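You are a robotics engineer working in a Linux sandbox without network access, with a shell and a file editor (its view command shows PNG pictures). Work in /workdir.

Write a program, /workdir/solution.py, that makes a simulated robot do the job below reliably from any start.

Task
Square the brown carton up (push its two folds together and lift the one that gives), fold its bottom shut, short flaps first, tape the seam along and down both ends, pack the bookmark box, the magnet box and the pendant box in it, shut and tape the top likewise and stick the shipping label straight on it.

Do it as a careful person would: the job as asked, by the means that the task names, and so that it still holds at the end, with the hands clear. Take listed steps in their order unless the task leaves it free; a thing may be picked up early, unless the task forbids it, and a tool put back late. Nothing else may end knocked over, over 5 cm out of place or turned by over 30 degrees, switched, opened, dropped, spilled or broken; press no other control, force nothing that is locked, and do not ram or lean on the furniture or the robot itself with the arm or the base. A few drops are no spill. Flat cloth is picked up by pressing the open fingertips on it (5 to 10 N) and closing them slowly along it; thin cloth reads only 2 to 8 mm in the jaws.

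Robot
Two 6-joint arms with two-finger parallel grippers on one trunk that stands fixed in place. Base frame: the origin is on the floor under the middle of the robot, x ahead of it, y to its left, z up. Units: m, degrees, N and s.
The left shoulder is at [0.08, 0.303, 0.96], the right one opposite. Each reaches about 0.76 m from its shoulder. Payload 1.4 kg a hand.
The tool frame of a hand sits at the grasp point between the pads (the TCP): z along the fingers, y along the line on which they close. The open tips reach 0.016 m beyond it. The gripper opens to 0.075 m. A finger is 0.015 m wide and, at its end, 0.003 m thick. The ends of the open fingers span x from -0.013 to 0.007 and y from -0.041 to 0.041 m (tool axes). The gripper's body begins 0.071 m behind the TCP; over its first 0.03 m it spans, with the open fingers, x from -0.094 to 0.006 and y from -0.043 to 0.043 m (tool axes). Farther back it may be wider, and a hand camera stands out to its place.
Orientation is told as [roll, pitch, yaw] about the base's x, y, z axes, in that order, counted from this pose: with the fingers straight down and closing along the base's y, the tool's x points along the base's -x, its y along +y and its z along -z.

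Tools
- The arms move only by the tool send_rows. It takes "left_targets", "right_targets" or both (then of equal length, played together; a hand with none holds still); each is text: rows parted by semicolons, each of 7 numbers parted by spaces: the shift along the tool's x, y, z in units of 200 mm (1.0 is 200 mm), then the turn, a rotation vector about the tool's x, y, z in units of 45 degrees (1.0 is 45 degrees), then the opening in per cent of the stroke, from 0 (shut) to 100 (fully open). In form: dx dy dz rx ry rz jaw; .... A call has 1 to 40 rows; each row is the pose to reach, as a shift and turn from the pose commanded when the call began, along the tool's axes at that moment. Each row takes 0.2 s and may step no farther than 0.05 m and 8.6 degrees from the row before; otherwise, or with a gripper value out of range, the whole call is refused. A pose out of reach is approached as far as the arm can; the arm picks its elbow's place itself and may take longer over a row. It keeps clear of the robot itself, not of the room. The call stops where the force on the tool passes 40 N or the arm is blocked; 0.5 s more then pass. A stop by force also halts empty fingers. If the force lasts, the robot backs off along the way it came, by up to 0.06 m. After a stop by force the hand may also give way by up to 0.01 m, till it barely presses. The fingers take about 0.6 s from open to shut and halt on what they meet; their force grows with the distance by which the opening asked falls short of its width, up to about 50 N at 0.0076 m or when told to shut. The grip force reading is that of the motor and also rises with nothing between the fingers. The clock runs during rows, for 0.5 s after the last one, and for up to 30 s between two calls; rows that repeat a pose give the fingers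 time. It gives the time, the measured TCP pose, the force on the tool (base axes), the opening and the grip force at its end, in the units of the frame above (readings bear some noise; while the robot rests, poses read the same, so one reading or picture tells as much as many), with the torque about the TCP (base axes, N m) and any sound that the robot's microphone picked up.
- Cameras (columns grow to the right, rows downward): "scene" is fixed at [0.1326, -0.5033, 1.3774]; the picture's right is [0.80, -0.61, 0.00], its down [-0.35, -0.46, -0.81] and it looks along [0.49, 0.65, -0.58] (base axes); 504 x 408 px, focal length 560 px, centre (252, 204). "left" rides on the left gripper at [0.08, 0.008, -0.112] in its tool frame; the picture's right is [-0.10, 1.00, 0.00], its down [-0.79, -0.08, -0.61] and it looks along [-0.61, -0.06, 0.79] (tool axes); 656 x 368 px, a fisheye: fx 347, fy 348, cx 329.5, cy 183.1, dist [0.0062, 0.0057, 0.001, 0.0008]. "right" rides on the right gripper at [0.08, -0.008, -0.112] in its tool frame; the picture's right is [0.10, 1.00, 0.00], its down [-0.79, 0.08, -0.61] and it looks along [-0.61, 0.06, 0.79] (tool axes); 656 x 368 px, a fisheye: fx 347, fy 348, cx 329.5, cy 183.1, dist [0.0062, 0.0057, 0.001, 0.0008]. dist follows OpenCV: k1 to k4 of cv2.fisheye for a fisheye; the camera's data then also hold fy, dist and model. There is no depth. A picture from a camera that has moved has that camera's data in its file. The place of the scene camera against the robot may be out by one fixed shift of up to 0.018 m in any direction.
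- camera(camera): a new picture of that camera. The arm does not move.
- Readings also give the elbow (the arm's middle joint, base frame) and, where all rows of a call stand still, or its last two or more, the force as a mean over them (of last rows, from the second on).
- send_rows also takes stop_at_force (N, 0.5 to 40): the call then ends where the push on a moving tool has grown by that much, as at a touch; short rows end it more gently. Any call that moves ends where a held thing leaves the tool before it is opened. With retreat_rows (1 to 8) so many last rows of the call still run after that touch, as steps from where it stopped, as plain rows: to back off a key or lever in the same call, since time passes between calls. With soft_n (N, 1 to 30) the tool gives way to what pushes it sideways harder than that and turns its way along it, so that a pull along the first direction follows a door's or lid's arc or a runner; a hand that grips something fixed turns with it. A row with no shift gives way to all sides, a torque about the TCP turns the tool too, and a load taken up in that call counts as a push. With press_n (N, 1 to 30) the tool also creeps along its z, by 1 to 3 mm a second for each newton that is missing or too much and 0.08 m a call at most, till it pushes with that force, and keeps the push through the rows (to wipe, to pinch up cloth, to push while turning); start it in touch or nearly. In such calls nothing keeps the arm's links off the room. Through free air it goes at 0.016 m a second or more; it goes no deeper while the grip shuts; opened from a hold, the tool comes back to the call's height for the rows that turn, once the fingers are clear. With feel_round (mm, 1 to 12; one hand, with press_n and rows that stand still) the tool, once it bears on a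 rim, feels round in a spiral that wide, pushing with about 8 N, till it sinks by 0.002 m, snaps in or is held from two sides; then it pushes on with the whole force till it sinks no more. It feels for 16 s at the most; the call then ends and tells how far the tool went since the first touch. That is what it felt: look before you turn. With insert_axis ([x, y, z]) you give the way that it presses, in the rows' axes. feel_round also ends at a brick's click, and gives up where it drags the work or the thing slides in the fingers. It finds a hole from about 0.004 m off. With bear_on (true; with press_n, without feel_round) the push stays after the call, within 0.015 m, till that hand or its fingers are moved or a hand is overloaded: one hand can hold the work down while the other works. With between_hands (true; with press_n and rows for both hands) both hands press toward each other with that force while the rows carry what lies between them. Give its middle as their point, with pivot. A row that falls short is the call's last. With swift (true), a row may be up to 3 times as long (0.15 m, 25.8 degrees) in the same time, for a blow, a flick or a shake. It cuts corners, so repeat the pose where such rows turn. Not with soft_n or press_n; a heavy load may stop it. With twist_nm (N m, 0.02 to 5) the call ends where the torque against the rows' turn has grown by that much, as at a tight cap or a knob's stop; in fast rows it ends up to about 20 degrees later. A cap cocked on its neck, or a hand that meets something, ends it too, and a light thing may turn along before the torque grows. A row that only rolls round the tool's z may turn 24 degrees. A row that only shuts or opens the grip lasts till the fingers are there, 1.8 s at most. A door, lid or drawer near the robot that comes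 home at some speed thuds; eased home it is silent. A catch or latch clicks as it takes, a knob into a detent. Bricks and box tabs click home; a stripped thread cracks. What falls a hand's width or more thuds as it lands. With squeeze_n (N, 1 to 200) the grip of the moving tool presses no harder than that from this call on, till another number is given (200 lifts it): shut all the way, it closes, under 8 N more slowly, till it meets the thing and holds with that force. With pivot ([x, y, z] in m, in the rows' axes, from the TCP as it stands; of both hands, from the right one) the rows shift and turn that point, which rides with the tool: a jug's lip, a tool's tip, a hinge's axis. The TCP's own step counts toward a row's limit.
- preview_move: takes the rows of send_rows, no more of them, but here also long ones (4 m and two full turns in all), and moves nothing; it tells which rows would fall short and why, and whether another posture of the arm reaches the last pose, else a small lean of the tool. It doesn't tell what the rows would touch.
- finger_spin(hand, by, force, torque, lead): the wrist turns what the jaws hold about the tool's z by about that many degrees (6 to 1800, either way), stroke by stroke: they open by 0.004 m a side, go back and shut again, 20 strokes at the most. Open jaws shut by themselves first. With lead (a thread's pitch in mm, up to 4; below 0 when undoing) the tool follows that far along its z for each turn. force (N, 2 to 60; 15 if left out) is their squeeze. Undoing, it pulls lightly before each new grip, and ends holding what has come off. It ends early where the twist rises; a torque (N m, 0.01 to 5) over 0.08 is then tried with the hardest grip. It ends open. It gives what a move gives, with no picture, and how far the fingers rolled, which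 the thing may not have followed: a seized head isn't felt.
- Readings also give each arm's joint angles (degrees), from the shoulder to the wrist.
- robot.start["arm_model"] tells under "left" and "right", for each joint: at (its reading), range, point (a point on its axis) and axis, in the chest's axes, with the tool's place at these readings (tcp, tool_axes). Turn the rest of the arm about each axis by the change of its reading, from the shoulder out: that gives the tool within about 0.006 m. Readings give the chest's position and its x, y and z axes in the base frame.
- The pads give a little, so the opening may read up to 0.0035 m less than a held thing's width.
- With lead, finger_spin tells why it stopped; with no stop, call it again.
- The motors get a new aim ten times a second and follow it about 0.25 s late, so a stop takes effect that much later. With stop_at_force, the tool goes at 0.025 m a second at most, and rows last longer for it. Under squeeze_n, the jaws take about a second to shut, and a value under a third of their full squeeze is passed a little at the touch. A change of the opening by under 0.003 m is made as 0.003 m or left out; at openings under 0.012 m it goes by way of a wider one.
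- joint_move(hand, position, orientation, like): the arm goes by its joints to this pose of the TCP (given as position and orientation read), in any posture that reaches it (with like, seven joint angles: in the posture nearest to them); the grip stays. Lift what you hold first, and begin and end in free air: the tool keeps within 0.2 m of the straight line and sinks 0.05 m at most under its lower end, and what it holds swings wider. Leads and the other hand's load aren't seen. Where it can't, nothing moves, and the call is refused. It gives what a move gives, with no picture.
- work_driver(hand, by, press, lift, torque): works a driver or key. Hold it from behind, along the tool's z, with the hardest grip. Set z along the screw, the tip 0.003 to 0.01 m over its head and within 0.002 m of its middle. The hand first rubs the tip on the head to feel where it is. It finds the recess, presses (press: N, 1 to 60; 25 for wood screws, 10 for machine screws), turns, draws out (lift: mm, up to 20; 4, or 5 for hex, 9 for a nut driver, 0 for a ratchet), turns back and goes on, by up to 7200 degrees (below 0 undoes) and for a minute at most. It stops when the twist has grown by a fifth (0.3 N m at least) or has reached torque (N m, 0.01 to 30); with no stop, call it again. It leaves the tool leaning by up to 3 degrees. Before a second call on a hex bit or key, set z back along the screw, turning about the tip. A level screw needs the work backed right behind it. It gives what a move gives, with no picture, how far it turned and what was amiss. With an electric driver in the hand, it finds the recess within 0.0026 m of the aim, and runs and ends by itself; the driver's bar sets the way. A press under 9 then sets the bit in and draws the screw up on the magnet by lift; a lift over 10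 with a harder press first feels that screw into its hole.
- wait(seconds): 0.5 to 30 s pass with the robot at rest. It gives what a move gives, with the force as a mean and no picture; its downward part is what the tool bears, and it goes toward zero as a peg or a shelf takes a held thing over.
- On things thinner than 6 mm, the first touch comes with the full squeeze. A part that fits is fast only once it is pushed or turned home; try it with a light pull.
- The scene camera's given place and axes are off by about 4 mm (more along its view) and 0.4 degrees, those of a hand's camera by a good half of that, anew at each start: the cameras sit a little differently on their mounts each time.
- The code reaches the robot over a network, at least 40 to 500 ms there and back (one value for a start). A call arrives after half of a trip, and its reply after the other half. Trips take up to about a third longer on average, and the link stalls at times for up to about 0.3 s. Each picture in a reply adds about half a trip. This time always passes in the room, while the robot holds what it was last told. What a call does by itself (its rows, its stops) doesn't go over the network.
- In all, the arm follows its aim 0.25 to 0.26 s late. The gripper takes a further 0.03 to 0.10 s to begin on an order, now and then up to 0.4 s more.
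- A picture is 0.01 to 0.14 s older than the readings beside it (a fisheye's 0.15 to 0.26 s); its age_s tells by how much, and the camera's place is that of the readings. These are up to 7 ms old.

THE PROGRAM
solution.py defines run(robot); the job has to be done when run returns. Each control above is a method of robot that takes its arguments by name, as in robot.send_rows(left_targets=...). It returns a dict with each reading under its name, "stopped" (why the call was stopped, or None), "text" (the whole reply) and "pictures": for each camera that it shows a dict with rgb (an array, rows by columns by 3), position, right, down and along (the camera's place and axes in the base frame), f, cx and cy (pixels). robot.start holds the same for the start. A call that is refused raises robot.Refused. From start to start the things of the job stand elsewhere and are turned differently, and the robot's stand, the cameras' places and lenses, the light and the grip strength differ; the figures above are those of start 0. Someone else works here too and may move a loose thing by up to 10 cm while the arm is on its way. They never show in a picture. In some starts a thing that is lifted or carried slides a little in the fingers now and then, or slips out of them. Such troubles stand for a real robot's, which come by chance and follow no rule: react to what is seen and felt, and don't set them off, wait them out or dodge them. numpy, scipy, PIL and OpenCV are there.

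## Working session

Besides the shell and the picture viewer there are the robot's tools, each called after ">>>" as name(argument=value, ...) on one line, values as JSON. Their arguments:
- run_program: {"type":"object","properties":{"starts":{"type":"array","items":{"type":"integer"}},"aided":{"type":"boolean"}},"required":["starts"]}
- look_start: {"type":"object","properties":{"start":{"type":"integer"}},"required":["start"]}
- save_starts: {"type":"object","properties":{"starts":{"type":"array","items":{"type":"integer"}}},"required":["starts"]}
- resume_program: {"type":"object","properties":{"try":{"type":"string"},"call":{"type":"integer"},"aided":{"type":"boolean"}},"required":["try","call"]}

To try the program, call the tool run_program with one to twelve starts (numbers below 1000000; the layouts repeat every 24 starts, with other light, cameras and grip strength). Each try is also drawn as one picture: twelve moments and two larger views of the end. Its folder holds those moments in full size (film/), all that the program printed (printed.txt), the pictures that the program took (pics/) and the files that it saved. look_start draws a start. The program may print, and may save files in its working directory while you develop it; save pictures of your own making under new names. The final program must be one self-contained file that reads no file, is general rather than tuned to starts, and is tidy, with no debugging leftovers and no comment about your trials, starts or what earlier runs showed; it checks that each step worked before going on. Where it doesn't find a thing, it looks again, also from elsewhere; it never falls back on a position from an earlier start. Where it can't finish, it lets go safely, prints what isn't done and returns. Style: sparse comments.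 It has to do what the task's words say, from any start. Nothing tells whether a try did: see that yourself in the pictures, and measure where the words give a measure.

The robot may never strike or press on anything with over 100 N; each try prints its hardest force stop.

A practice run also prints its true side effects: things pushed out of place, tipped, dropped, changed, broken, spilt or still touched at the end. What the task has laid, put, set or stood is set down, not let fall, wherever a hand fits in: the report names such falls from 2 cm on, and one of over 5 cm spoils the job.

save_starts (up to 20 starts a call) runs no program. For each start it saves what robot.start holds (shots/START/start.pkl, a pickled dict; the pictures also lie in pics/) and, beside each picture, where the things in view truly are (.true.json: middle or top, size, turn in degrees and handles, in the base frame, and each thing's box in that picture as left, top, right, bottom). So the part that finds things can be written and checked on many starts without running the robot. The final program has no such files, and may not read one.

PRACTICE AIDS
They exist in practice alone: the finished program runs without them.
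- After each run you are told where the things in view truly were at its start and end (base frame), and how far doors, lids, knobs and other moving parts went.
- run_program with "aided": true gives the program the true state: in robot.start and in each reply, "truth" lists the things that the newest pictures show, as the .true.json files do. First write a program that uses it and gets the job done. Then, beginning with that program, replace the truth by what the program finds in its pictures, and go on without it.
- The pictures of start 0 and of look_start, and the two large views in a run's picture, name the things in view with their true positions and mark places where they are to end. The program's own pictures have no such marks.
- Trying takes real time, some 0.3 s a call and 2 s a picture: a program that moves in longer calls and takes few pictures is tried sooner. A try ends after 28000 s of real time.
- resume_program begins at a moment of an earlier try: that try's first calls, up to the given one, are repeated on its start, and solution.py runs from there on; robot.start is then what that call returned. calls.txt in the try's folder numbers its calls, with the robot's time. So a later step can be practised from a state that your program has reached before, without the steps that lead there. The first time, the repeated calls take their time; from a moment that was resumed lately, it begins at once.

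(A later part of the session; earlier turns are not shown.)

```bash
cd /workdir && cat src/c_cam.py src/d_rig.py src/e_space.py
```

```text
# ---------------------------------------------------------------- cameras

HUES = {"brown": (-60, 17, 0.3), "floor": (-29, 11, 0.4), "red": (-5, 14, 0.65), "tape": (-58, 12, 0.75),
        "yellow": (-78, 11, 0.9), "purple": (52, 22, 0.45), "teal": (180, 25, 0.45)}


def sample(image, uv, outside=0.0):
    uv = np.asarray(uv, np.float32)
    flat = uv.reshape(len(uv), -1, 2)
    return cv2.remap(image, flat, None, cv2.INTER_LINEAR, borderValue=outside).reshape(uv.shape[:-1])


class View:
    """One picture with its lens and its camera's pose (x right, y down, z along)."""

    def __init__(self, data, cast=None):
        self.rgb = np.ascontiguousarray(data["rgb"], dtype=np.uint8)
        U, _, V = np.linalg.svd(np.column_stack([data["right"], data["down"], data["along"]]))
        self.T = pose(data["position"], U @ V)
        self.f = vec(data["f"], data.get("fy", data["f"]))
        self.c = vec(data["cx"], data["cy"])
        self.fisheye = data.get("model") == "fisheye"
        self.dist = np.asarray(data.get("dist", np.zeros(4)), float)
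        self.hidden = np.zeros(self.rgb.shape[:2], np.float32)
        self.balance(cast)

    def balance(self, cast):
        """Hue, saturation and brightness, counted from the picture's greys."""
        self.smooth = cv2.GaussianBlur(self.rgb.astype(np.float32), (0, 0), 0.8)
        logs = np.log(self.smooth + 8)
        tint, light = logs[..., ::2] - logs[..., 1:2], logs.mean(-1)
        some = tint[::4, ::4].reshape(-1, 2)
        self.cast = np.median(some, 0) if cast is None else cast
        for radius in (0.15, 0.1, 0.1):
            near = np.linalg.norm(some - self.cast, axis=1) < radius
            if near.sum() > 200:
                self.cast = np.median(some[near], 0)
        tint = tint - self.cast
        self.hue = np.degrees(np.arctan2(tint[..., 1], tint[..., 0]))
        self.saturation, self.light = np.hypot(tint[..., 0], tint[..., 1]), light

    def field(self, colour, close=0):
        """How much each pixel has of a colour, 0 to 1; close fills print of that many pixels."""
        if colour == "white":
            image = np.clip((self.light - np.percentile(self.light, 99)) / 1.2 + 1, 0, 1) * (self.saturation < 0.25)
        elif colour == "warm":
            image = self.smooth[..., 0] / math.exp(self.cast[0]) - self.smooth[..., 2] / math.exp(self.cast[1])
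            image = image / max(20.0, np.percentile(image, 92))
        else:
            hue, width, full = HUES[colour]
            image = np.clip((width - np.abs(wrap(self.hue - hue))) / 6 + 0.5, 0, 1) * np.minimum(self.saturation / full, 1)
        image = image.astype(np.float32)
        if close > 1:
            image = cv2.morphologyEx(image, cv2.MORPH_CLOSE, cv2.getStructuringElement(cv2.MORPH_ELLIPSE, (close | 1,) * 2))
        return image

    def hide_balls(self, balls):
        reach = np.linalg.norm(balls[:, :3] - self.T[:3, 3], axis=1)
        ahead = (balls[:, :3] - self.T[:3, 3]) @ self.T[:3, 2] > 0.02
        for uv, r in zip(self.project(balls[ahead, :3]), (self.f[0] * (balls[:, 3] + 0.008) / reach)[ahead]):
            cv2.circle(self.hidden, tuple(int(c) for c in uv), int(min(r * 1.15, 400)), 1.0, -1)

    def hide_hull(self, points):
        points = np.asarray(points)
        dense = np.vstack([points] + [(points + p) / 2 for p in points])
        hull = cv2.convexHull(np.clip(self.project(dense), -2000, 2000).astype(np.int32))
        cv2.fillConvexPoly(self.hidden, hull, 1.0)
        cv2.polylines(self.hidden, [hull], True, 1.0, 12)

    def bend(self, t):
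        k, t2 = self.dist, t * t
        return t * (1 + t2 * (k[0] + t2 * (k[1] + t2 * (k[2] + t2 * k[3]))))

    def project(self, P, T=None):
        T = self.T if T is None else T
        Q = (np.asarray(P, float) - T[:3, 3]) @ T[:3, :3]
        if self.fisheye:
            r = np.maximum(np.hypot(Q[..., 0], Q[..., 1]), 1e-9)
            scale = self.bend(np.minimum(np.arctan2(r, Q[..., 2]), 1.6)) / r
        else:
            scale = 1 / np.maximum(Q[..., 2], 1e-3)
        return Q[..., :2] * scale[..., None] * self.f + self.c
# ---------------------------------------------------------------- motion

class Rig:
    """Both arms, moved by absolute poses."""

    def __init__(self, robot):
        self.robot = robot
        self.cmd, self.asked, self.at, self.read, self.cast = {}, {}, {}, {}, {}
        self.offset = {h: np.zeros(6) for h in HANDS}
        self.mount = {c: np.eye(4) for c in HANDS + ("scene",)}
        self.take(robot.start)
        self.resync(*HANDS)
        self.jaw = {h: self.opening(h) for h in HANDS}

    def resync(self, *hands):
        for h in hands:
            self.cmd[h], self.asked[h] = self.at[h].copy(), self.read[h].copy()

    def corrected(self, hand, T, sign=1.0):
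        """The true pose for a read one, or (sign -1) the pose to ask for."""
        q = solve_arm(hand, T)[0]
        return arm_frames(hand, q + sign * self.offset[hand])[-1] @ inv(arm_frames(hand, q)[-1]) @ T

    def set_offsets(self, hand, offset):
        self.offset[hand] = np.array(offset, float)
        self.cmd[hand] = self.corrected(hand, self.asked[hand])
        self.take(self.last)

    def take(self, reply):
        if "left_position" in reply:
            self.last = reply
            for h in HANDS:
                self.read[h] = pose(reply[h + "_position"], from_rpy(reply[h + "_orientation"]))
                self.at[h] = self.corrected(h, self.read[h])
        return reply

    def opening(self, hand):
        return float(self.last[hand + "_opening"])

    def force(self, hand):
        return np.array(self.last[hand + "_force"], float)

    def joints(self, hand):
        return np.delete(np.array(self.last[hand + "_joint angles"], float), 2)

    def look(self, camera, data=None):
        if data is None:
            self.seen = self.robot.camera(camera=camera)
            data = self.seen["pictures"][camera]
        view = View(data, self.cast.get(camera))
        self.cast.setdefault(camera, view.cast)
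        view.name, view.given, view.read = camera, view.T.copy(), self.read.get(camera)
        if camera in HANDS:
            for part in hand_hulls(self.opening(camera)):
                view.hide_hull(apply(view.read, part))
        self.repose(view)
        for h in HANDS:
            if h != camera:
                view.hide_balls(arm_balls(h, self.at[h], self.opening(h)))
                view.hide_hull(apply(self.at[h], np.vstack(hand_hulls(self.opening(h)))))
        return view

    def repose(self, view):
        view.T = view.given @ self.mount[view.name]
        if view.name in HANDS:
            view.T = self.corrected(view.name, view.read) @ inv(view.read) @ view.T

    def wait(self, seconds):
        self.take(self.robot.wait(seconds=seconds))

    def play(self, tracks, **options):
        """Send per-hand lists of (pose, opening), one entry a row."""
        n = max(len(t) for t in tracks.values())
        tracks = {h: list(t) + [t[-1]] * (n - len(t)) for h, t in tracks.items()}
        size = math.ceil(n / math.ceil(n / 40))
        for first in range(0, n, size):
            args, ends = {}, {}
            for h, track in tracks.items():
                rows, back = [], inv(self.asked[h])
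                for T, jaw in track[first:first + size]:
                    ask = within_reach(h, self.corrected(h, T, -1))
                    if room(h, self.corrected(h, T, -1)) < 0: print("OUT OF REACH", h, solve_arm(h, T))
                    D = back @ ask
                    row = [*D[:3, 3] / 0.2, *np.degrees(logm(D[:3, :3])) / 45, np.clip(jaw / STROKE * 100, 0, 100)]
                    rows.append(" ".join(f"{v:.5f}" for v in row))
                args[h + "_targets"], ends[h] = "; ".join(rows), (T, ask, jaw)
            reply = self.take(self.robot.send_rows(**args, **options))
            for h, end in ends.items():
                self.cmd[h], self.asked[h], self.jaw[h] = end
            if reply["stopped"]:
                self.resync(*HANDS)
                return reply["stopped"]
            short = [h for h in HANDS if f"{h} hand out of reach" in reply["text"]]
            if short:
                self.resync(*short)
                return "out of reach"
        return None

    def move(self, speed=0.12, turn=35.0, hold=0, jaw=None, options=None, **paths):
        """Lead hands through lists of poses; lists of equal length are kept in step."""
        paths = {h: [self.cmd[h]] + (p if isinstance(p, list) else [p]) for h, p in paths.items()}
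        legs = max(len(p) for p in paths.values())
        paths = {h: p + [p[-1]] * (legs - len(p)) for h, p in paths.items()}
        cost = [0.0]
        for i in range(1, legs):
            gaps = np.array([gap(p[i - 1], p[i]) for p in paths.values()])
            cost.append(cost[-1] + max(1e-6, (gaps / (min(speed * 0.2, 0.045), min(turn * 0.2, 8.0))).max()))
        n = max(1, math.ceil(cost[-1]))
        marks = np.interp(np.arange(1, n + 1) * cost[-1] / n, cost, np.arange(legs))
        tracks = {}
        for h, p in paths.items():
            want = jaw.get(h, self.jaw[h]) if isinstance(jaw, dict) else self.jaw[h] if jaw is None else jaw
            tracks[h] = []
            for m in marks:
                i = min(int(m), legs - 2)
                tracks[h].append((blend(p[i], p[i + 1], m - i), want))
            tracks[h] += [tracks[h][-1]] * hold
        return self.play(tracks, **(options or {}))

    def grip(self, hand, width, squeeze=None):
        options = {} if squeeze is None else {"squeeze_n": squeeze}
        self.play({hand: [(self.cmd[hand], width)] * 3}, **options)
        return self.opening(hand)
# ---------------------------------------------------------------- clearance

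class Block:
    """An obstacle: a box with its pose and half sizes."""

    def __init__(self, T, half):
        self.T, self.half = T, np.asarray(half, float)

    def distance(self, points):
        d = np.abs((points - self.T[:3, 3]) @ self.T[:3, :3]) - self.half
        return np.linalg.norm(np.maximum(d, 0), axis=-1) + np.minimum(d.max(-1), 0)


def chain(a, b, n):
    return np.linspace(np.asarray(a, float), np.asarray(b, float), n)


def hand_balls(jaw):
    """Balls (x, y, z, radius) in tool axes that cover the hand behind its fingertips."""
    parts = [chain((-0.044, 0, -0.1, 0.03), (-0.044, 0, -0.17, 0.036), 4),
             chain((0, 0, -0.135, 0.008), (0.08, 0, -0.112, 0.018), 4)]
    for s in (-1, 1):
        inner, outer = s * (jaw / 2 + 0.003), s * (jaw / 2 + 0.017)
        parts += [chain((0.004, inner, -0.005, 0.005), (0.003, outer, -0.058, 0.006), 4),
                  chain((-0.028, inner, -0.005, 0.004), (-0.048, inner, -0.027, 0.004), 2),
                  chain((-0.074, inner, -0.039, 0.004), (-0.102, inner, -0.05, 0.004), 2),
                  chain((-0.025, outer, -0.058, 0.006), (-0.1, outer, -0.058, 0.006), 4),
                  chain((-0.002, s * 0.037, -0.077, 0.009), (-0.088, s * 0.037, -0.077, 0.009), 5)]
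    return np.vstack(parts)


def hand_hulls(jaw):
    """Corners of the two fingers and of the hand's body, in tool axes."""
    finger = vec((0.008, 0, 0.016), (-0.013, 0, 0.016), (0.008, 0.003, 0.016), (0.008, 0.022, -0.053),
                 (0.008, 0, -0.06), (-0.105, 0, -0.047), (-0.1, 0.022, -0.055)) + (0, jaw / 2, 0)
    body = [(x, y, z) for x in (-0.105, 0.008) for y in (-0.048, 0.048) for z in (-0.068, -0.1)]
    return finger, finger * (1, -1, 1), np.array(body)


def placed(T, balls):
    return np.column_stack([apply(T, balls[:, :3]), balls[:, 3]])


LINK_BALLS = (chain((0, 0, 0.05, 0.048), (0, 0, UPPER, 0.05), 5),
              np.vstack([chain((0, 0, 0.055, 0.048), (0.245, 0, 0.06, 0.042), 6)]),
              chain((0, 0, -0.07, 0.04), (0.06, 0, -0.07, 0.038), 3))


def arm_balls(hand, T, jaw):
    links = arm_frames(hand, solve_arm(hand, T)[0])
    return np.vstack([placed(T, hand_balls(jaw))] + [placed(L, b) for L, b in zip(links, LINK_BALLS)])


def clearance(balls, blocks):
    gaps = [balls[:, 2] - TABLE] + [b.distance(balls[:, :3]) for b in blocks]
    return float((np.min(gaps, 0) - balls[:, 3]).min())


def apart(a, b):
    d = np.linalg.norm(a[:, None, :3] - b[None, :, :3], axis=-1)
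    return float((d - a[:, None, 3] - b[None, :, 3]).min())


def other(hand):
    return HANDS[hand == "left"]


def joint_line(hand, qa, qb, step=4.0):
    n = max(1, math.ceil(np.abs(qb - qa).max() / step))
    return [arm_frames(hand, qa + (qb - qa) * i / n)[-1] for i in range(1, n + 1)]


def free_way(rig, hand, goal, blocks, load=None, jaw=None, margin=0.02):
    """Poses from the hand's place to the goal that keep clear of the blocks and the other arm."""
    jaw = rig.jaw[hand] if jaw is None else jaw
    partner = arm_balls(other(hand), rig.cmd[other(hand)], rig.jaw[other(hand)])

    def gap_at(T):
        balls = np.vstack([arm_balls(hand, T, jaw), placed(T, tip_balls(jaw) if load is None else load)])
        return min(clearance(balls, blocks), apart(balls, partner) - 0.01)

    start = rig.cmd[hand]
    ends = [(T[:3, 3], gap_at(T) - 0.002) for T in (start, goal)]

    tight = min(5.0, room(hand, start, goal) - 0.2)

    def slack(way, floor):
        worst = 1.0
        for T in way:
            need = min([margin] + [g + 0.3 * norm(T[:3, 3] - p) for p, g in ends])
            worst = min(worst, gap_at(T) - need, (room(hand, T) - tight) * 0.01)
            if worst < floor:
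                break
        return worst

    qa, qb = solve_arm(hand, start)[0], solve_arm(hand, goal)[0]
    lifts = [vec(0, -a, b, 0, 0, 0) for a, b in ((10, 0), (20, 0), (25, 15), (35, 0), (45, 20))]
    plans = [[]] + [via for d in lifts for via in ([(qa + qb) / 2 + d], [qa + d], [qb + d], [qa + d, qb + d])]
    dice = np.random.default_rng(0)
    for _ in range(150):
        plans.append([q + lifts[dice.integers(4)] + dice.normal(0, 18, 6) for q in (qa, qb)])
    best = (-1.0, None)
    for via in plans:
        stops = [qa] + [np.clip(q, LOW + 6, HIGH - 6) for q in via] + [qb]
        way = [T for a, b in zip(stops, stops[1:]) for T in joint_line(hand, a, b)]
        score = slack(way, best[0])
        if score > best[0]:
            best = (score, way)
        if score >= 0:
            break
    if best[0] < -0.6 * margin:
        raise Failed(f"no free way for the {hand} hand")
    return best[1][:-1] + [goal]


def tip_balls(jaw):
    return np.array([(-0.003, s * (jaw / 2 + 0.002), 0.008, 0.008) for s in (-1, 1)])
```

```bash
cd /workdir && sed -n 82,200p src/c_cam.py; cat src/f_fit.py src/g_things.py
```

```text
        return Q[..., :2] * scale[..., None] * self.f + self.c
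# ---------------------------------------------------------------- fitting shapes to pictures

GRID = 0.004


def level_map(views, fields, z, low, high):
    """Mean of the fields over the views on the level z, and how many views see each cell."""
    xs, ys = np.arange(low[0], high[0], GRID), np.arange(low[1], high[1], GRID)
    cells = np.stack([*np.meshgrid(xs, ys), np.full((len(ys), len(xs)), z)], -1)
    total, seen = np.zeros((2,) + cells.shape[:2], np.float32)
    for view, field in zip(views, fields):
        uv = view.project(cells)
        free = sample(view.hidden, uv, 1.0) < 0.01
        total += free * sample(field, uv)
        seen += free
    return total / np.maximum(seen, 1), seen, cells


def search(views, colour, z, stencil, size, yaws, near=None, spread=0.0):
    """The flat pose at which stencil(x, y) (1 in, -1 out, else 0) best matches a colour, and its score."""
    if near is None:
        low, high = vec(-0.05, -0.95), vec(0.95, 0.7)
    else:
        low, high = near[:2] - spread - size, near[:2] + spread + size
    image, seen, cells = level_map(views, [v.field(colour, 5) for v in views], z, low, high)
    image = ((image - 0.4) * (seen > 0)).astype(np.float32)
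    allowed = 1.0 if near is None else np.abs(cells[..., :2] - near[:2]).max(-1) <= spread
    x, y = np.meshgrid(*[np.arange(-round(size / GRID), round(size / GRID) + 1) * GRID] * 2)
    best = (0.0, None)
    for yaw in yaws:
        kernel = stencil(x * cos(yaw) + y * sin(yaw), y * cos(yaw) - x * sin(yaw)).astype(np.float32)
        kernel /= np.where(kernel > 0, kernel[kernel > 0].sum(), -kernel[kernel < 0].sum())
        score = cv2.filter2D(image, -1, kernel, borderType=cv2.BORDER_CONSTANT) * allowed
        cell = np.unravel_index(score.argmax(), score.shape)
        if score[cell] > best[0]:
            best = (float(score[cell]), flat_pose(*cells[cell][:2], yaw))
    return best[1], best[0]


def rectangle(x, y, half, rim=0.016):
    beyond = np.maximum(np.abs(x) - half[0], np.abs(y) - half[1])
    return (beyond < 0) * 1.0 - ((beyond > 0.004) & (beyond < 0.004 + rim))


def strand(a, b, *normals, step=0.006):
    """Rows (point, tangent, normal, second normal) along an edge, short of its ends."""
    a, b = np.asarray(a, float), np.asarray(b, float)
    n = max(3, int(norm(b - a) / step))
    return np.hstack([chain(a, b, n + 2)[1:-1], np.tile(np.r_[unit(b - a), normals[0], normals[-1]], (n, 1))])


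def cuboid(low, high, step=0.006):
    rows, axes = [], np.eye(3)
    for k in range(3):
        i, j = (k + 1) % 3, (k + 2) % 3
        for si in (-1, 1):
            for sj in (-1, 1):
                a, b = np.array(low, float), np.array(high, float)
                a[i] = b[i] = high[i] if si > 0 else low[i]
                a[j] = b[j] = high[j] if sj > 0 else low[j]
                rows.append(strand(a, b, si * axes[i], sj * axes[j], step=step))
    return np.vstack(rows)


def circle(centre, radius):
    out = np.array([(cos(a), sin(a), 0) for a in range(0, 360, 8)])
    return np.hstack([centre + radius * out, np.cross(EZ, out), out, out])


def trace(view, field, edges, T, reach, eye=None, groove=False):
    """Seek the outline's edges along their normals. Returns points, their pixels and normals, and the number tried."""
    eye = view.T if eye is None else eye
    toward = apply(inv(T), eye[:3, 3]) - edges[:, :3]
    facing = (toward * edges[:, 6:9]).sum(1) * (toward * edges[:, 9:]).sum(1)
    edges = edges[(facing < 0) | (edges[:, 6:9] == edges[:, 9:]).all(1)]
    if not len(edges):
        return np.zeros((0, 3)), np.zeros((0, 2)), np.zeros((0, 2)), 0
    uv, along, out = (view.project(apply(T, edges[:, :3] + 0.001 * d), eye)
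                      for d in (0, edges[:, 3:6], edges[:, 6:9] + edges[:, 9:]))
    normal = (along - uv)[:, ::-1] * (1, -1)
    normal *= np.sign((normal * (out - uv)).sum(1, keepdims=True)) / (np.linalg.norm(normal, axis=1, keepdims=True) + 1e-9)
    steps = np.arange(-reach, reach + 0.01, 0.25)
    spots = uv[:, None] + steps[None, :, None] * normal[:, None]
    value = {d: sample(field, spots + d * normal[:, None]) for d in (-3, -1, 0, 1, 3)}
    if groove:
        fall = np.minimum(value[-3], value[3]) - value[0]
    else:
        fall = value[-1] - value[1] + 0.25 * (value[-3] - value[3])
    free = sum(sample(view.hidden, spots + d * normal[:, None], 1.0) for d in (-3, 3)) < 0.01
    fall = fall * free
    at = (fall * (1 - 0.25 * np.abs(steps) / max(reach, 12))).argmax(1)
    rows = np.arange(len(at))
    good = (fall[rows, at] > 0.25) & (at > 0) & (at < len(steps) - 1)
    return edges[good, :3], spots[rows, at][good], normal[good], int(free[:, len(steps) // 2].sum())


def misfit(view, marks, T, eye=None):
    return ((view.project(apply(T, marks[0]), eye) - marks[1]) * marks[2]).sum(1)


def refine(views, fields, edges, T, reaches=(14, 8, 4, 3)):
    """Slide and turn a pose on the table till its outline fits. Also gives the share of the outline that does."""
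    def moved(x):
        return T @ flat_pose(x[0] * 0.001, x[1] * 0.001, x[2], 0)

    x, errors, tried = np.zeros(3), np.zeros(0), 0
    for reach in reaches:
        marks = [trace(v, f, edges, moved(x), reach) for v, f in zip(views, fields)]
        fit = least_squares(lambda x: np.concatenate([misfit(v, m, moved(x)) for v, m in zip(views, marks)] + [x / 25]),
                            x, loss="cauchy", f_scale=max(1.0, reach / 4), max_nfev=25)
        x, errors, tried = fit.x, fit.fun[:-3], sum(m[3] for m in marks)
    return moved(x), float((np.abs(errors) < 2).sum() / max(tried, 25))
# ---------------------------------------------------------------- the things and how they are found

BOXES = {"bookmark": ("purple", vec(0.15, 0.045, 0.022)), "magnet": ("teal", vec(0.1, 0.052, 0.03)),
         "pendant": ("yellow", vec(0.054, 0.054, 0.034))}
LABEL_HALF, FEEDER_TOP = vec(0.057, 0.038), 0.075
HALF_L, HALF_W = 0.1135, 0.0785
FOLD_A, FOLD_B, FLAP_END = -0.11, 0.26, 0.126


def flat_edges():
    low, high = 0.0068, 0.0122
    rims = [strand((FOLD_B, -0.048, high), (FOLD_B, 0.048, high), EX), strand((FOLD_A, -0.048, low), (FOLD_A, 0.048, low), -EX)]
    slots = []
    for s in (-1, 1):
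        rims += [strand((FOLD_A, s * 0.1238, low), (0.04, s * 0.1238, high), s * EY),
                 strand((0.042, s * FLAP_END, high), (FOLD_B, s * FLAP_END, high), s * EY),
                 strand((0.258, s * 0.052, high), (0.258, s * 0.124, high), EX),
                 strand((-0.106, s * 0.052, low), (-0.106, s * 0.124, low), -EX)]
        slots.append(strand((0.04, s * 0.052, high), (0.04, s * 0.124, high), EX))
    return np.vstack(rims), np.vstack(slots)


FLAT_RIMS, FLAT_SLOTS = flat_edges()


def around(T, spread, step):
    return heading(T[:3, 0]) + np.arange(-spread, spread + 1, step)


def sharpest(views, point, count=3):
    """The views that see a point and its surroundings from nearest and steepest."""
    ring = point + np.array([(0, 0, 0)] + [(0.05 * cos(a), 0.05 * sin(a), 0) for a in range(0, 360, 45)])

    def merit(view):
        ray = view.T[:3, 3] - point
        return (1 - sample(view.hidden, view.project(ring), 1.0).mean()) ** 3 * ray[2] / norm(ray) ** 2

    return sorted(views, key=merit, reverse=True)[:count]


def pixels(view, T, length):
    return int(np.clip(view.f[0] * length / norm(view.T[:3, 3] - T[:3, 3]), 3, 31))


def spot_flat(views, near=None, spread=0.0):
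    middle = (FOLD_A + FOLD_B) / 2
    yaws = np.arange(-165, -15, 3) if near is None else around(near, 12, 2)
    T, score = search(views, "brown", TABLE + 0.01, lambda x, y: rectangle(x, y, (FOLD_B - middle, FLAP_END), 0.03),
                      0.26, yaws, None if near is None else apply(near, (middle, 0, 0)), spread)
    return T @ pose((-middle, 0, 0)) if score > 0.25 else None


def find_flat(views):
    T = spot_flat(views)
    if T is not None:
        T, share = refine(views, [v.field("warm") for v in views], FLAT_RIMS, T)
        return T if share > 0.45 else None


def find_box(views, name, near=None, spread=0.14, floor=0.0):
    colour, size = BOXES[name]
    T, score = search(views, colour, TABLE + floor + size[2] * 0.8, lambda x, y: rectangle(x, y, size / 2), size[0] / 2 + 0.04,
                      np.arange(0, 90 if size[0] == size[1] else 180, 6), near, spread)
    if score < 0.2:
        return None
    T = shifted(T, EZ * floor)
    views = sharpest(views, T[:3, 3])
    edges = cuboid(size * (-0.5, -0.5, 0), size * (0.5, 0.5, 1), 0.004)
    T, share = refine(views, [v.field(colour, pixels(v, T, 0.016)) for v in views], edges, T)
    return T if share > 0.4 else None


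HUB = vec(0.037, 0.0075, 0.055)
GUN_EDGES = np.vstack([circle(HUB, 0.038), cuboid((-0.152, -0.0285, 0.013), (-0.03, -0.0075, 0.045))])
GUN_EDGES = GUN_EDGES[GUN_EDGES[:, 0] != -0.03]


def find_gun(views, near=None, spread=0.14):
    def stencil(x, y):
        hub, handle = np.hypot(x - HUB[0], y - HUB[1]), rectangle(x + 0.09, y + 0.018, (0.06, 0.011))
        return np.where(hub < 0.062, (hub < 0.036) * 0.6 - (hub > 0.043), handle)

    T, score = search(views, "red", TABLE + 0.048, stencil, 0.18, np.arange(-180, 180, 5), near, spread)
    if score < 0.25:
        return None
    views = sharpest(views, T[:3, 3])
    T, share = refine(views, [v.field("red", 3) for v in views], GUN_EDGES, T)
    return T if share > 0.4 else None


def find_label(views, near=None, spread=0.14):
    """The label's pose on the table below it; x runs from its free end into the feeder."""
    def stencil(x, y):
        shape = rectangle(x, y, LABEL_HALF, 0.014)
        return shape * ((shape > 0) | (x > -0.025))

    T, score = search(views, "white", TABLE + FEEDER_TOP, stencil, 0.095, np.arange(-100, 101, 5), near, spread)
    if score < 0.4:
        return None
    (a, b), z = LABEL_HALF, FEEDER_TOP
    edges = np.vstack([strand((-0.03, s * b, z), (a, s * b, z), s * EY, step=0.004) for s in (-1, 1)]
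                      + [strand((a, -b, z), (a, b, z), EX, step=0.004)])
    views = sharpest(views, T[:3, 3] + EZ * z)
    T, share = refine(views, [v.field("white", pixels(v, T, 0.012)) for v in views], edges, T, (10, 6, 3))
    return T if share > 0.5 else None


def find_table_edge(views, flat):
    """A pose on the table's front edge with x pointing onto the table."""
    centre = apply(flat, (0.075, 0, 0))
    image, seen, cells = level_map(views, [v.field("floor") for v in views], TABLE, centre - 0.45, centre + 0.45)
    points, floor = cells[seen > 0] - centre, image[seen > 0] > 0.4
    best = (0, None)
    for yaw in np.arange(-70, 71, 2.0):
        rows = np.round(points @ vec(cos(yaw), sin(yaw), 0) / GRID).astype(int) + 200
        count = np.bincount(rows, floor, 400)
        step = np.convolve(count, [-1] * 4 + [1] * 4, "same")
        if step.max() > best[0]:
            best = (step.max(), flat_pose(*centre[:2], yaw) @ pose(((step.argmax() - 200.5) * GRID, 0, 0)))
    return best[1] if best[0] > 60 else None
```

```bash
cd /workdir && cat src/h_calib.py src/i_work.py dev.py solution.py
```

```text
# ---------------------------------------------------------------- calibration on the flat carton

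CAMERA = vec(0.08, 0, -0.112)


def looking(eye, target, down, raised=7.0):
    """The tool pose whose camera stands at eye and shows the target a little above the picture's middle."""
    R = aim(np.subtract(target, eye), -np.asarray(down, float)) @ rot(EY, 37.7 - raised)
    return pose(eye - R @ CAMERA, R)


def viewpoints(hand, target, distances, elevations, count):
    dice = np.random.default_rng(1)
    for _ in range(count):
        up, round_, roll = dice.uniform(*elevations), dice.uniform(0, 360), dice.uniform(0, 360)
        ray = vec(cos(up) * cos(round_), cos(up) * sin(round_), sin(up))
        T = looking(target + ray * dice.uniform(*distances), target, rot(ray, roll) @ np.cross(ray, EX + EY * 0.1))
        if room(hand, T) > 10:
            yield T


def varied(hand, poses, count, start):
    """Poses that differ most in their joint angles, in a handy order."""
    Q = np.array([solve_arm(hand, T)[0] for T in poses])
    spread = Q / vec(12, 25, 25, 30, 25, 45)
    picks = [int(np.linalg.norm(spread - spread.mean(0), axis=1).argmin())]
    while len(picks) < min(count, len(poses)):
        picks.append(int(np.linalg.norm(spread[:, None] - spread[picks], axis=-1).min(1).argmax()))
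    order, q = [], solve_arm(hand, start)[0]
    while picks:
        picks.sort(key=lambda i: -np.abs(Q[i] - q).max())
        order.append(picks.pop())
        q = Q[order[-1]]
    return [poses[i] for i in order]


def nudge(x):
    return pose(x[:3] * 0.001, expm(np.radians(x[3:])))


def flat_marks(view, field, flat, reach, eye=None):
    found = [trace(view, field, edges, flat, reach, eye, edges is FLAT_SLOTS) for edges in (FLAT_RIMS, FLAT_SLOTS)]
    return [np.vstack([f[i] for f in found]) for i in range(3)]


def match_flat(view, flat):
    """The carton's edges in a picture whose camera pose is still some degrees off."""
    rough = spot_flat([view], flat, 0.07)
    if rough is None:
        return None
    field, first, x = view.field("warm"), flat @ inv(rough) @ view.T, np.zeros(6)
    for reach in (20, 12, 6, 3):
        marks = flat_marks(view, field, flat, reach, first @ nudge(x))
        fit = least_squares(lambda x: np.r_[misfit(view, marks, flat, first @ nudge(x)), x[:3] / 30, x[3:] / 10],
                            x, loss="cauchy", f_scale=max(0.7, reach / 6), max_nfev=25)
        x = fit.x
    good = np.abs(fit.fun[:-6]) < 1.2
    return [m[good] for m in marks] if good.sum() >= 70 else None


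def adjust(rig, views, flat):
    """Fit the joints' offsets, the cameras' seats and the carton's pose to all pictures."""
    pairs = [(v, m) for v in views for m in [match_flat(v, flat)] if m is not None]
    seat = vec(2.5, 2.5, 2.5, 0.3, 0.3, 0.3)
    prior = np.r_[[1, 1.5, 1.5, 3, 3, 3] * 2, seat, seat, seat * (5, 5, 5, 1.5, 1.5, 1.5), 50, 50, 10]

    def errors(x):
        rig.offset.update(left=x[:6], right=x[6:12])
        rig.mount.update(left=nudge(x[12:18]), right=nudge(x[18:24]), scene=nudge(x[24:30]))
        T = flat @ flat_pose(x[30] * 0.001, x[31] * 0.001, x[32], 0)
        for view, _ in pairs:
            rig.repose(view)
        return [misfit(view, marks, T) for view, marks in pairs], T

    x = np.zeros(33)
    for scale in (2.0, 0.4, 0.4):
        x = least_squares(lambda x: np.r_[np.concatenate([[]] + errors(x)[0]) * 0.25, x / prior], x,
                          loss="soft_l1", f_scale=scale, x_scale=prior, max_nfev=20).x
        each, T = errors(x)
        print("  calib", [round(float(np.sqrt(np.mean(e ** 2))), 1) for e in each])
        if scale < 1:
            pairs = [p for p, e in zip(pairs, each) if np.sqrt(np.mean(e ** 2)) < 3.5]
    for view in views:
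        rig.repose(view)
    for h in HANDS:
        rig.set_offsets(h, rig.offset[h])
    return T, all(sum(v.name == h for v, _ in pairs) >= 5 for h in HANDS)
# ---------------------------------------------------------------- the work place

BENCH = Block(pose((-0.1, 0, 0.45)), (0.25, 0.6, 0.45))
GUN_PARTS = (((-0.085, -0.018, 0.029), (0.07, 0.013, 0.029)), ((0.037, 0.0075, 0.029), (0.053, 0.053, 0.029)),
             ((0.12, -0.04, 0.029), (0.035, 0.025, 0.029)))


def rest_pose(hand):
    return arm_frames(hand, vec(4, 0, 92, 68, 90, 0))[-1]


def lying(T, size):
    return Block(shifted(T, EZ * size[2] / 2), np.asarray(size) / 2)


class Place:
    """What stands where, and free travel between it."""

    def __init__(self, robot):
        self.rig = Rig(robot)
        self.boxes, self.gun, self.label, self.carton, self.bulk = {}, None, None, None, []
        self.edge, self.wall, self.back = None, 0.41, 0.39

    def blocks(self, *skip):
        out = [BENCH, Block(pose((0.4, self.wall + 0.5, 1.0)), (1.0, 0.5, 1.0)),
               Block(self.edge @ pose((self.back, 0, 0), rot(EY, 20)) @ pose((0.2, 0, 0.1)), (0.2, 0.32, 0.25))]
        out += [lying(T, BOXES[name][1]) for name, T in self.boxes.items() if name not in skip]
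        if self.gun is not None and "gun" not in skip:
            out += [Block(self.gun @ pose(centre), half) for centre, half in GUN_PARTS]
        if self.label is not None:
            out.append(lying(self.label @ pose((0.026, 0, 0)), (0.12, 0.118, FEEDER_TOP)))
        if "carton" not in skip:
            out += [Block(self.carton @ pose(centre), half) for centre, half in self.bulk]
        return out

    def slack(self, hand, poses, blocks, jaw=0.0, partner=None, load=None):
        """The least clearance (m) over some poses; a degree of room in the joints counts as 2 mm."""
        least = room(hand, *poses) * 0.002
        for T in poses if least > 0 else ():
            balls = arm_balls(hand, T, jaw)
            if load is not None:
                balls = np.vstack([balls, placed(T, load)])
            least = min(least, clearance(balls, blocks), 1.0 if partner is None else apart(balls, partner))
        return least

    def partner(self, hand):
        return arm_balls(other(hand), self.rig.cmd[other(hand)], self.rig.jaw[other(hand)])

    def travel(self, hand, goal, jaw=None, load=None, skip=(), extra=()):
        rig = self.rig
        for _ in range(3):
            way = free_way(rig, hand, goal, self.blocks(*skip) + list(extra), load, jaw)
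            stop = rig.move(speed=0.2 if load is None else 0.14, turn=40, jaw=jaw, **{hand: way})
            off = gap(rig.at[hand], goal)
            if not stop and off[0] < 0.02 and off[1] < 6:
                return
            print("  travel trouble", hand, stop, off)
            if stop and load is not None and "left the" in stop:
                return
            rig.resync(hand)
        raise Failed(f"the {hand} arm does not get through")

    def rest(self, *hands):
        for h in hands:
            if max(gap(self.rig.cmd[h], rest_pose(h))) > 0.01:
                self.travel(h, rest_pose(h), jaw=0.0)

    def view_from(self, hand, target, distances=(0.24, 0.32), elevations=(60, 90), avoid=(), extra=()):
        """Take a picture of a point from a handy place, far from those in avoid."""
        blocks, partner = self.blocks() + list(extra), self.partner(hand)
        now = solve_arm(hand, self.rig.cmd[hand])[0]

        def cost(T):
            eye = apply(T, CAMERA)
            return np.abs(solve_arm(hand, T)[0] - now).max() + sum(1500 * max(0, 0.15 - norm(eye - v.T[:3, 3])) for v in avoid)

        for T in sorted(viewpoints(hand, target, distances, elevations, 900), key=cost):
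            if self.slack(hand, [T], blocks, partner=partner) > 0.02 and min(b.distance(T[:3, 3]) for b in blocks) > 0.04:
                self.travel(hand, T, jaw=0.0, extra=extra)
                self.rig.wait(0.5)
                return [self.rig.look(hand)]
        return []

    def seek(self, finder, name, hand, target, views=(), **where):
        """Run a finder on the given pictures, then on new ones from further places."""
        views = list(views)
        found = finder(views) if views else None
        for attempt in range(4):
            if found is not None:
                return found
            views += self.view_from(hand, target, avoid=views, **where)
            if attempt == 2:
                views.append(self.rig.look("scene"))
            found = finder(views[-1:]) if views else None
            if found is None and len(views) > 1:
                found = finder(views)
        if found is None:
            raise Failed(f"the {name} is not to be seen")
        return found

    def survey(self):
        rig = self.rig
        views = [rig.look(c, data) for c, data in rig.robot.start["pictures"].items()]
        clutter = [Block(pose((0.8, 0, TABLE)), (0.6, 1.0, FEEDER_TOP))]
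        for attempt in range(3):
            flat = spot_flat(views)
            if flat is None:
                views = [rig.look(c) for c in ("scene",) + HANDS]
                continue
            self.edge = find_table_edge(views, flat)
            if self.edge is None:
                self.edge = flat @ flat_pose(0.075, -FLAP_END, 90, 0)
            self.rest("right", "left")
            views = [rig.look(c) for c in HANDS]
            for h in HANDS:
                blocks, partner = self.blocks() + clutter, self.partner(h)
                poses = [T for T in viewpoints(h, apply(flat, (0.075, 0, 0)), (0.3, 0.36), (52, 90), 1500)
                         if self.slack(h, [T], blocks, partner=partner) > 0.025]
                for T in varied(h, poses, 9, rig.cmd[h]) if poses else ():
                    self.travel(h, T, extra=clutter)
                    rig.wait(0.5)
                    views.append(rig.look(h))
                self.travel(h, rest_pose(h), extra=clutter)
            views.append(rig.look("scene"))
            self.carton, sound = adjust(rig, views, flat)
            if sound:
                break
            views = views[-1:] + [rig.look(c) for c in HANDS]
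        else:
            raise Failed("the flat carton cannot be measured")
        self.bulk = [((0.075, 0, 0.006), (0.185, FLAP_END, 0.006))]
        edge = find_table_edge(views, self.carton)
        self.edge = self.edge if edge is None else edge
        left, right = apply(self.edge, (0.22, 0.32, 0)), apply(self.edge, (0.25, -0.35, 0))
        self.label = self.seek(find_label, "label", "left", left + self.edge[:3, 0] * 0.1, views, extra=clutter)
        for name in BOXES:
            self.boxes[name] = self.seek(lambda v: find_box(v, name), name + " box", "left", left, views, extra=clutter)
        self.gun = self.seek(find_gun, "tape gun", "right", right, views, extra=clutter)
        reach = [apply(T, BOXES[name][1] * (a, b, 0)) for name, T in self.boxes.items() for a in (-0.5, 0.5) for b in (-0.5, 0.5)]
        self.wall = max(self.wall, max(p[1] for p in reach + [apply(self.label, (0, 0.06, 0))]) + 0.07)
        self.back = max(self.back, apply(inv(self.edge), reach)[:, 0].max() + 0.03)
        return views
# development loader: everything in src/ in one namespace, plus logging against the truth
import glob, pickle, json, os, sys, time, atexit, traceback
os.environ['OMP_NUM_THREADS']=os.environ['OPENBLAS_NUM_THREADS']='1'
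for _f in sorted(glob.glob('/workdir/src/*.py')):
    exec(compile(open(_f).read(), _f, 'exec'))
cv2.setNumThreads(1)
np.set_printoptions(precision=3, suppress=True, linewidth=170)
KNOWN={}
def truth(reply):
    t = reply.get('truth') or []
    if isinstance(t, dict): t = t['things']
    d = {x['name'].replace('brown carton ', ''): x for x in t}
    KNOWN.update(d); return d
def start_truth(n):
    T = {}
    for s in (n % 24, n % 24 + 24):
        for c in ('scene', 'left', 'right'):
            f = f'/workdir/shots/{s}/pics/000_{c}.true.json'
            if os.path.exists(f):
                for t in json.load(open(f))['things']: T[t['name'].replace('brown carton ', '')] = t
    return T
def angles(d=None):
    d=KNOWN if d is None else d
    return ' '.join(f"{''.join(w[0] if w!='back' else 'k' for w in k.split()[:-1])}{'W' if k.endswith('wall') else ''}={v['now']:.0f}" for k, v in sorted(d.items()) if k=='left wall' or 'flap' in k and abs(v['now'])>2)
def kframe(d=None):
    d=KNOWN if d is None else d
    l,r=vec(*d['left wall']['centre']),vec(*d['right wall']['centre'])
    u=unit(r-l); v=-unit(d['left wall']['axis']); v=unit(v-u*(u@v))
    return pose((l+r)/2,np.c_[u,v,np.cross(u,v)])
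def err(T,t,per=360,dy=0):
    if T is None: return 'NONE'
    if t is None: return '(%.0f %.0f %.0f)'%(T[0,3]*1000,T[1,3]*1000,heading(T[:3,0]))
    return '%.0f %.0f %.1f'%(*(T[:2,3]-t['centre'][:2])*1000,wrap(heading(T[:3,0])-t['yaw']-dy,per))
def keep(v,name):
    pickle.dump(v.__dict__,open(name+'.pkl','wb')); cv2.imwrite(name+'.png',v.rgb[...,::-1])
def load(f):
    v=View.__new__(View); v.__dict__=pickle.load(open(f,'rb')); return v
def ortho(v,T,xr,yr,res=0.0005,grid=0.02):
    xs=np.arange(xr[0],xr[1],res);ys=np.arange(yr[1],yr[0],-res)
    P=np.stack([*np.meshgrid(xs,ys),np.zeros((len(ys),len(xs)))],-1)
    uv=v.project(apply(T,P)).astype(np.float32)
    return cv2.remap(v.rgb[...,::-1],uv[...,0],uv[...,1],cv2.INTER_CUBIC).copy()
class Counted:
    # counts calls, keeps the truth and the replies' texts
    def __init__(self,robot,n0=0):
        self._r=robot; self.n=n0; self.start=robot.start; self.Refused=robot.Refused; self.txt=open('texts.txt','w'); truth(robot.start)
    def __getattr__(self,name):
        def call(**kw):
            self.n+=1
            r=getattr(self._r,name)(**kw); truth(r)
            odd={k:v for k,v in r.items() if not k.startswith(('left_','right_','chest')) and 'joints allow' not in k and k not in('t','stopped','text','pictures','truth','arm_model','stops so far') and v!='rip'}
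            if r.get('stopped'): odd['stopped']=r['stopped']
            if name!='camera': self.txt.write(f'#{self.n} {name} '+r['text']+'\n'); self.txt.flush()
            if odd and name!='camera': print(f'   !#{self.n}',str(odd)[:200])
            return r
        return call
def st(rig, tag='', hands=HANDS):
    s = f"[#{rig.robot.n} {rig.last['t']:.0f}s] {tag}"
    for h in hands:
        s += f" | {h[0]} p={rig.at[h][:3,3]} e={((rig.at[h][:3, 3] - rig.cmd[h][:3, 3]) * 1000).round(0)} F={rig.force(h)} o={rig.opening(h)*1000:.1f}"
    print(s)
def save(job,tag):
    r=job.rig.robot; job.rig.robot=None; job.rig.__dict__.pop('seen',None)
    pickle.dump((r.n,{k:v for k,v in job.__dict__.items() if k!='rig'},job.rig.__dict__,dict(KNOWN)),open(f'state_{tag}.pkl','wb')); job.rig.robot=r
    print(f'== {tag} done at call {r.n}, {job.rig.last["t"]:.0f} s')
def begin(robot,cls,resume=None):
    sys.stdout=open('log.txt','w',buffering=1)
    if not resume: return cls(Counted(robot))
    n,a,b,known=pickle.load(open(f'/workdir/runs/{resume[0]}/state_{resume[1]}.pkl','rb'))
    job=cls.__new__(cls); job.__dict__.update(a); job.rig=Rig.__new__(Rig); job.rig.__dict__.update(b); job.rig.robot=Counted(robot,n); KNOWN.update(known)
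    return job
import sys; sys.path.insert(0,'/workdir')
from dev import *
def run(robot):
    job=begin(robot,Place)
    try:
        t=time.process_time(); V=job.survey()
        pickle.dump([v.__dict__ for v in V],open('views.pkl','wb'))
        print('cpu',time.process_time()-t,job.rig.offset)
        print('flat',err(job.carton,KNOWN.get('brown carton')),'|',*[k[0]+' '+err(T,KNOWN.get(k+' box'),90)+' |' for k,T in job.boxes.items()],'gun',err(job.gun,KNOWN.get('red tape gun')),'| lab',err(job.label,KNOWN.get('shipping label'),360,90),'| edge',err(job.edge,None),job.wall,job.back)
        save(job,'survey')
    except Exception: traceback.print_exc(file=sys.stdout)
```

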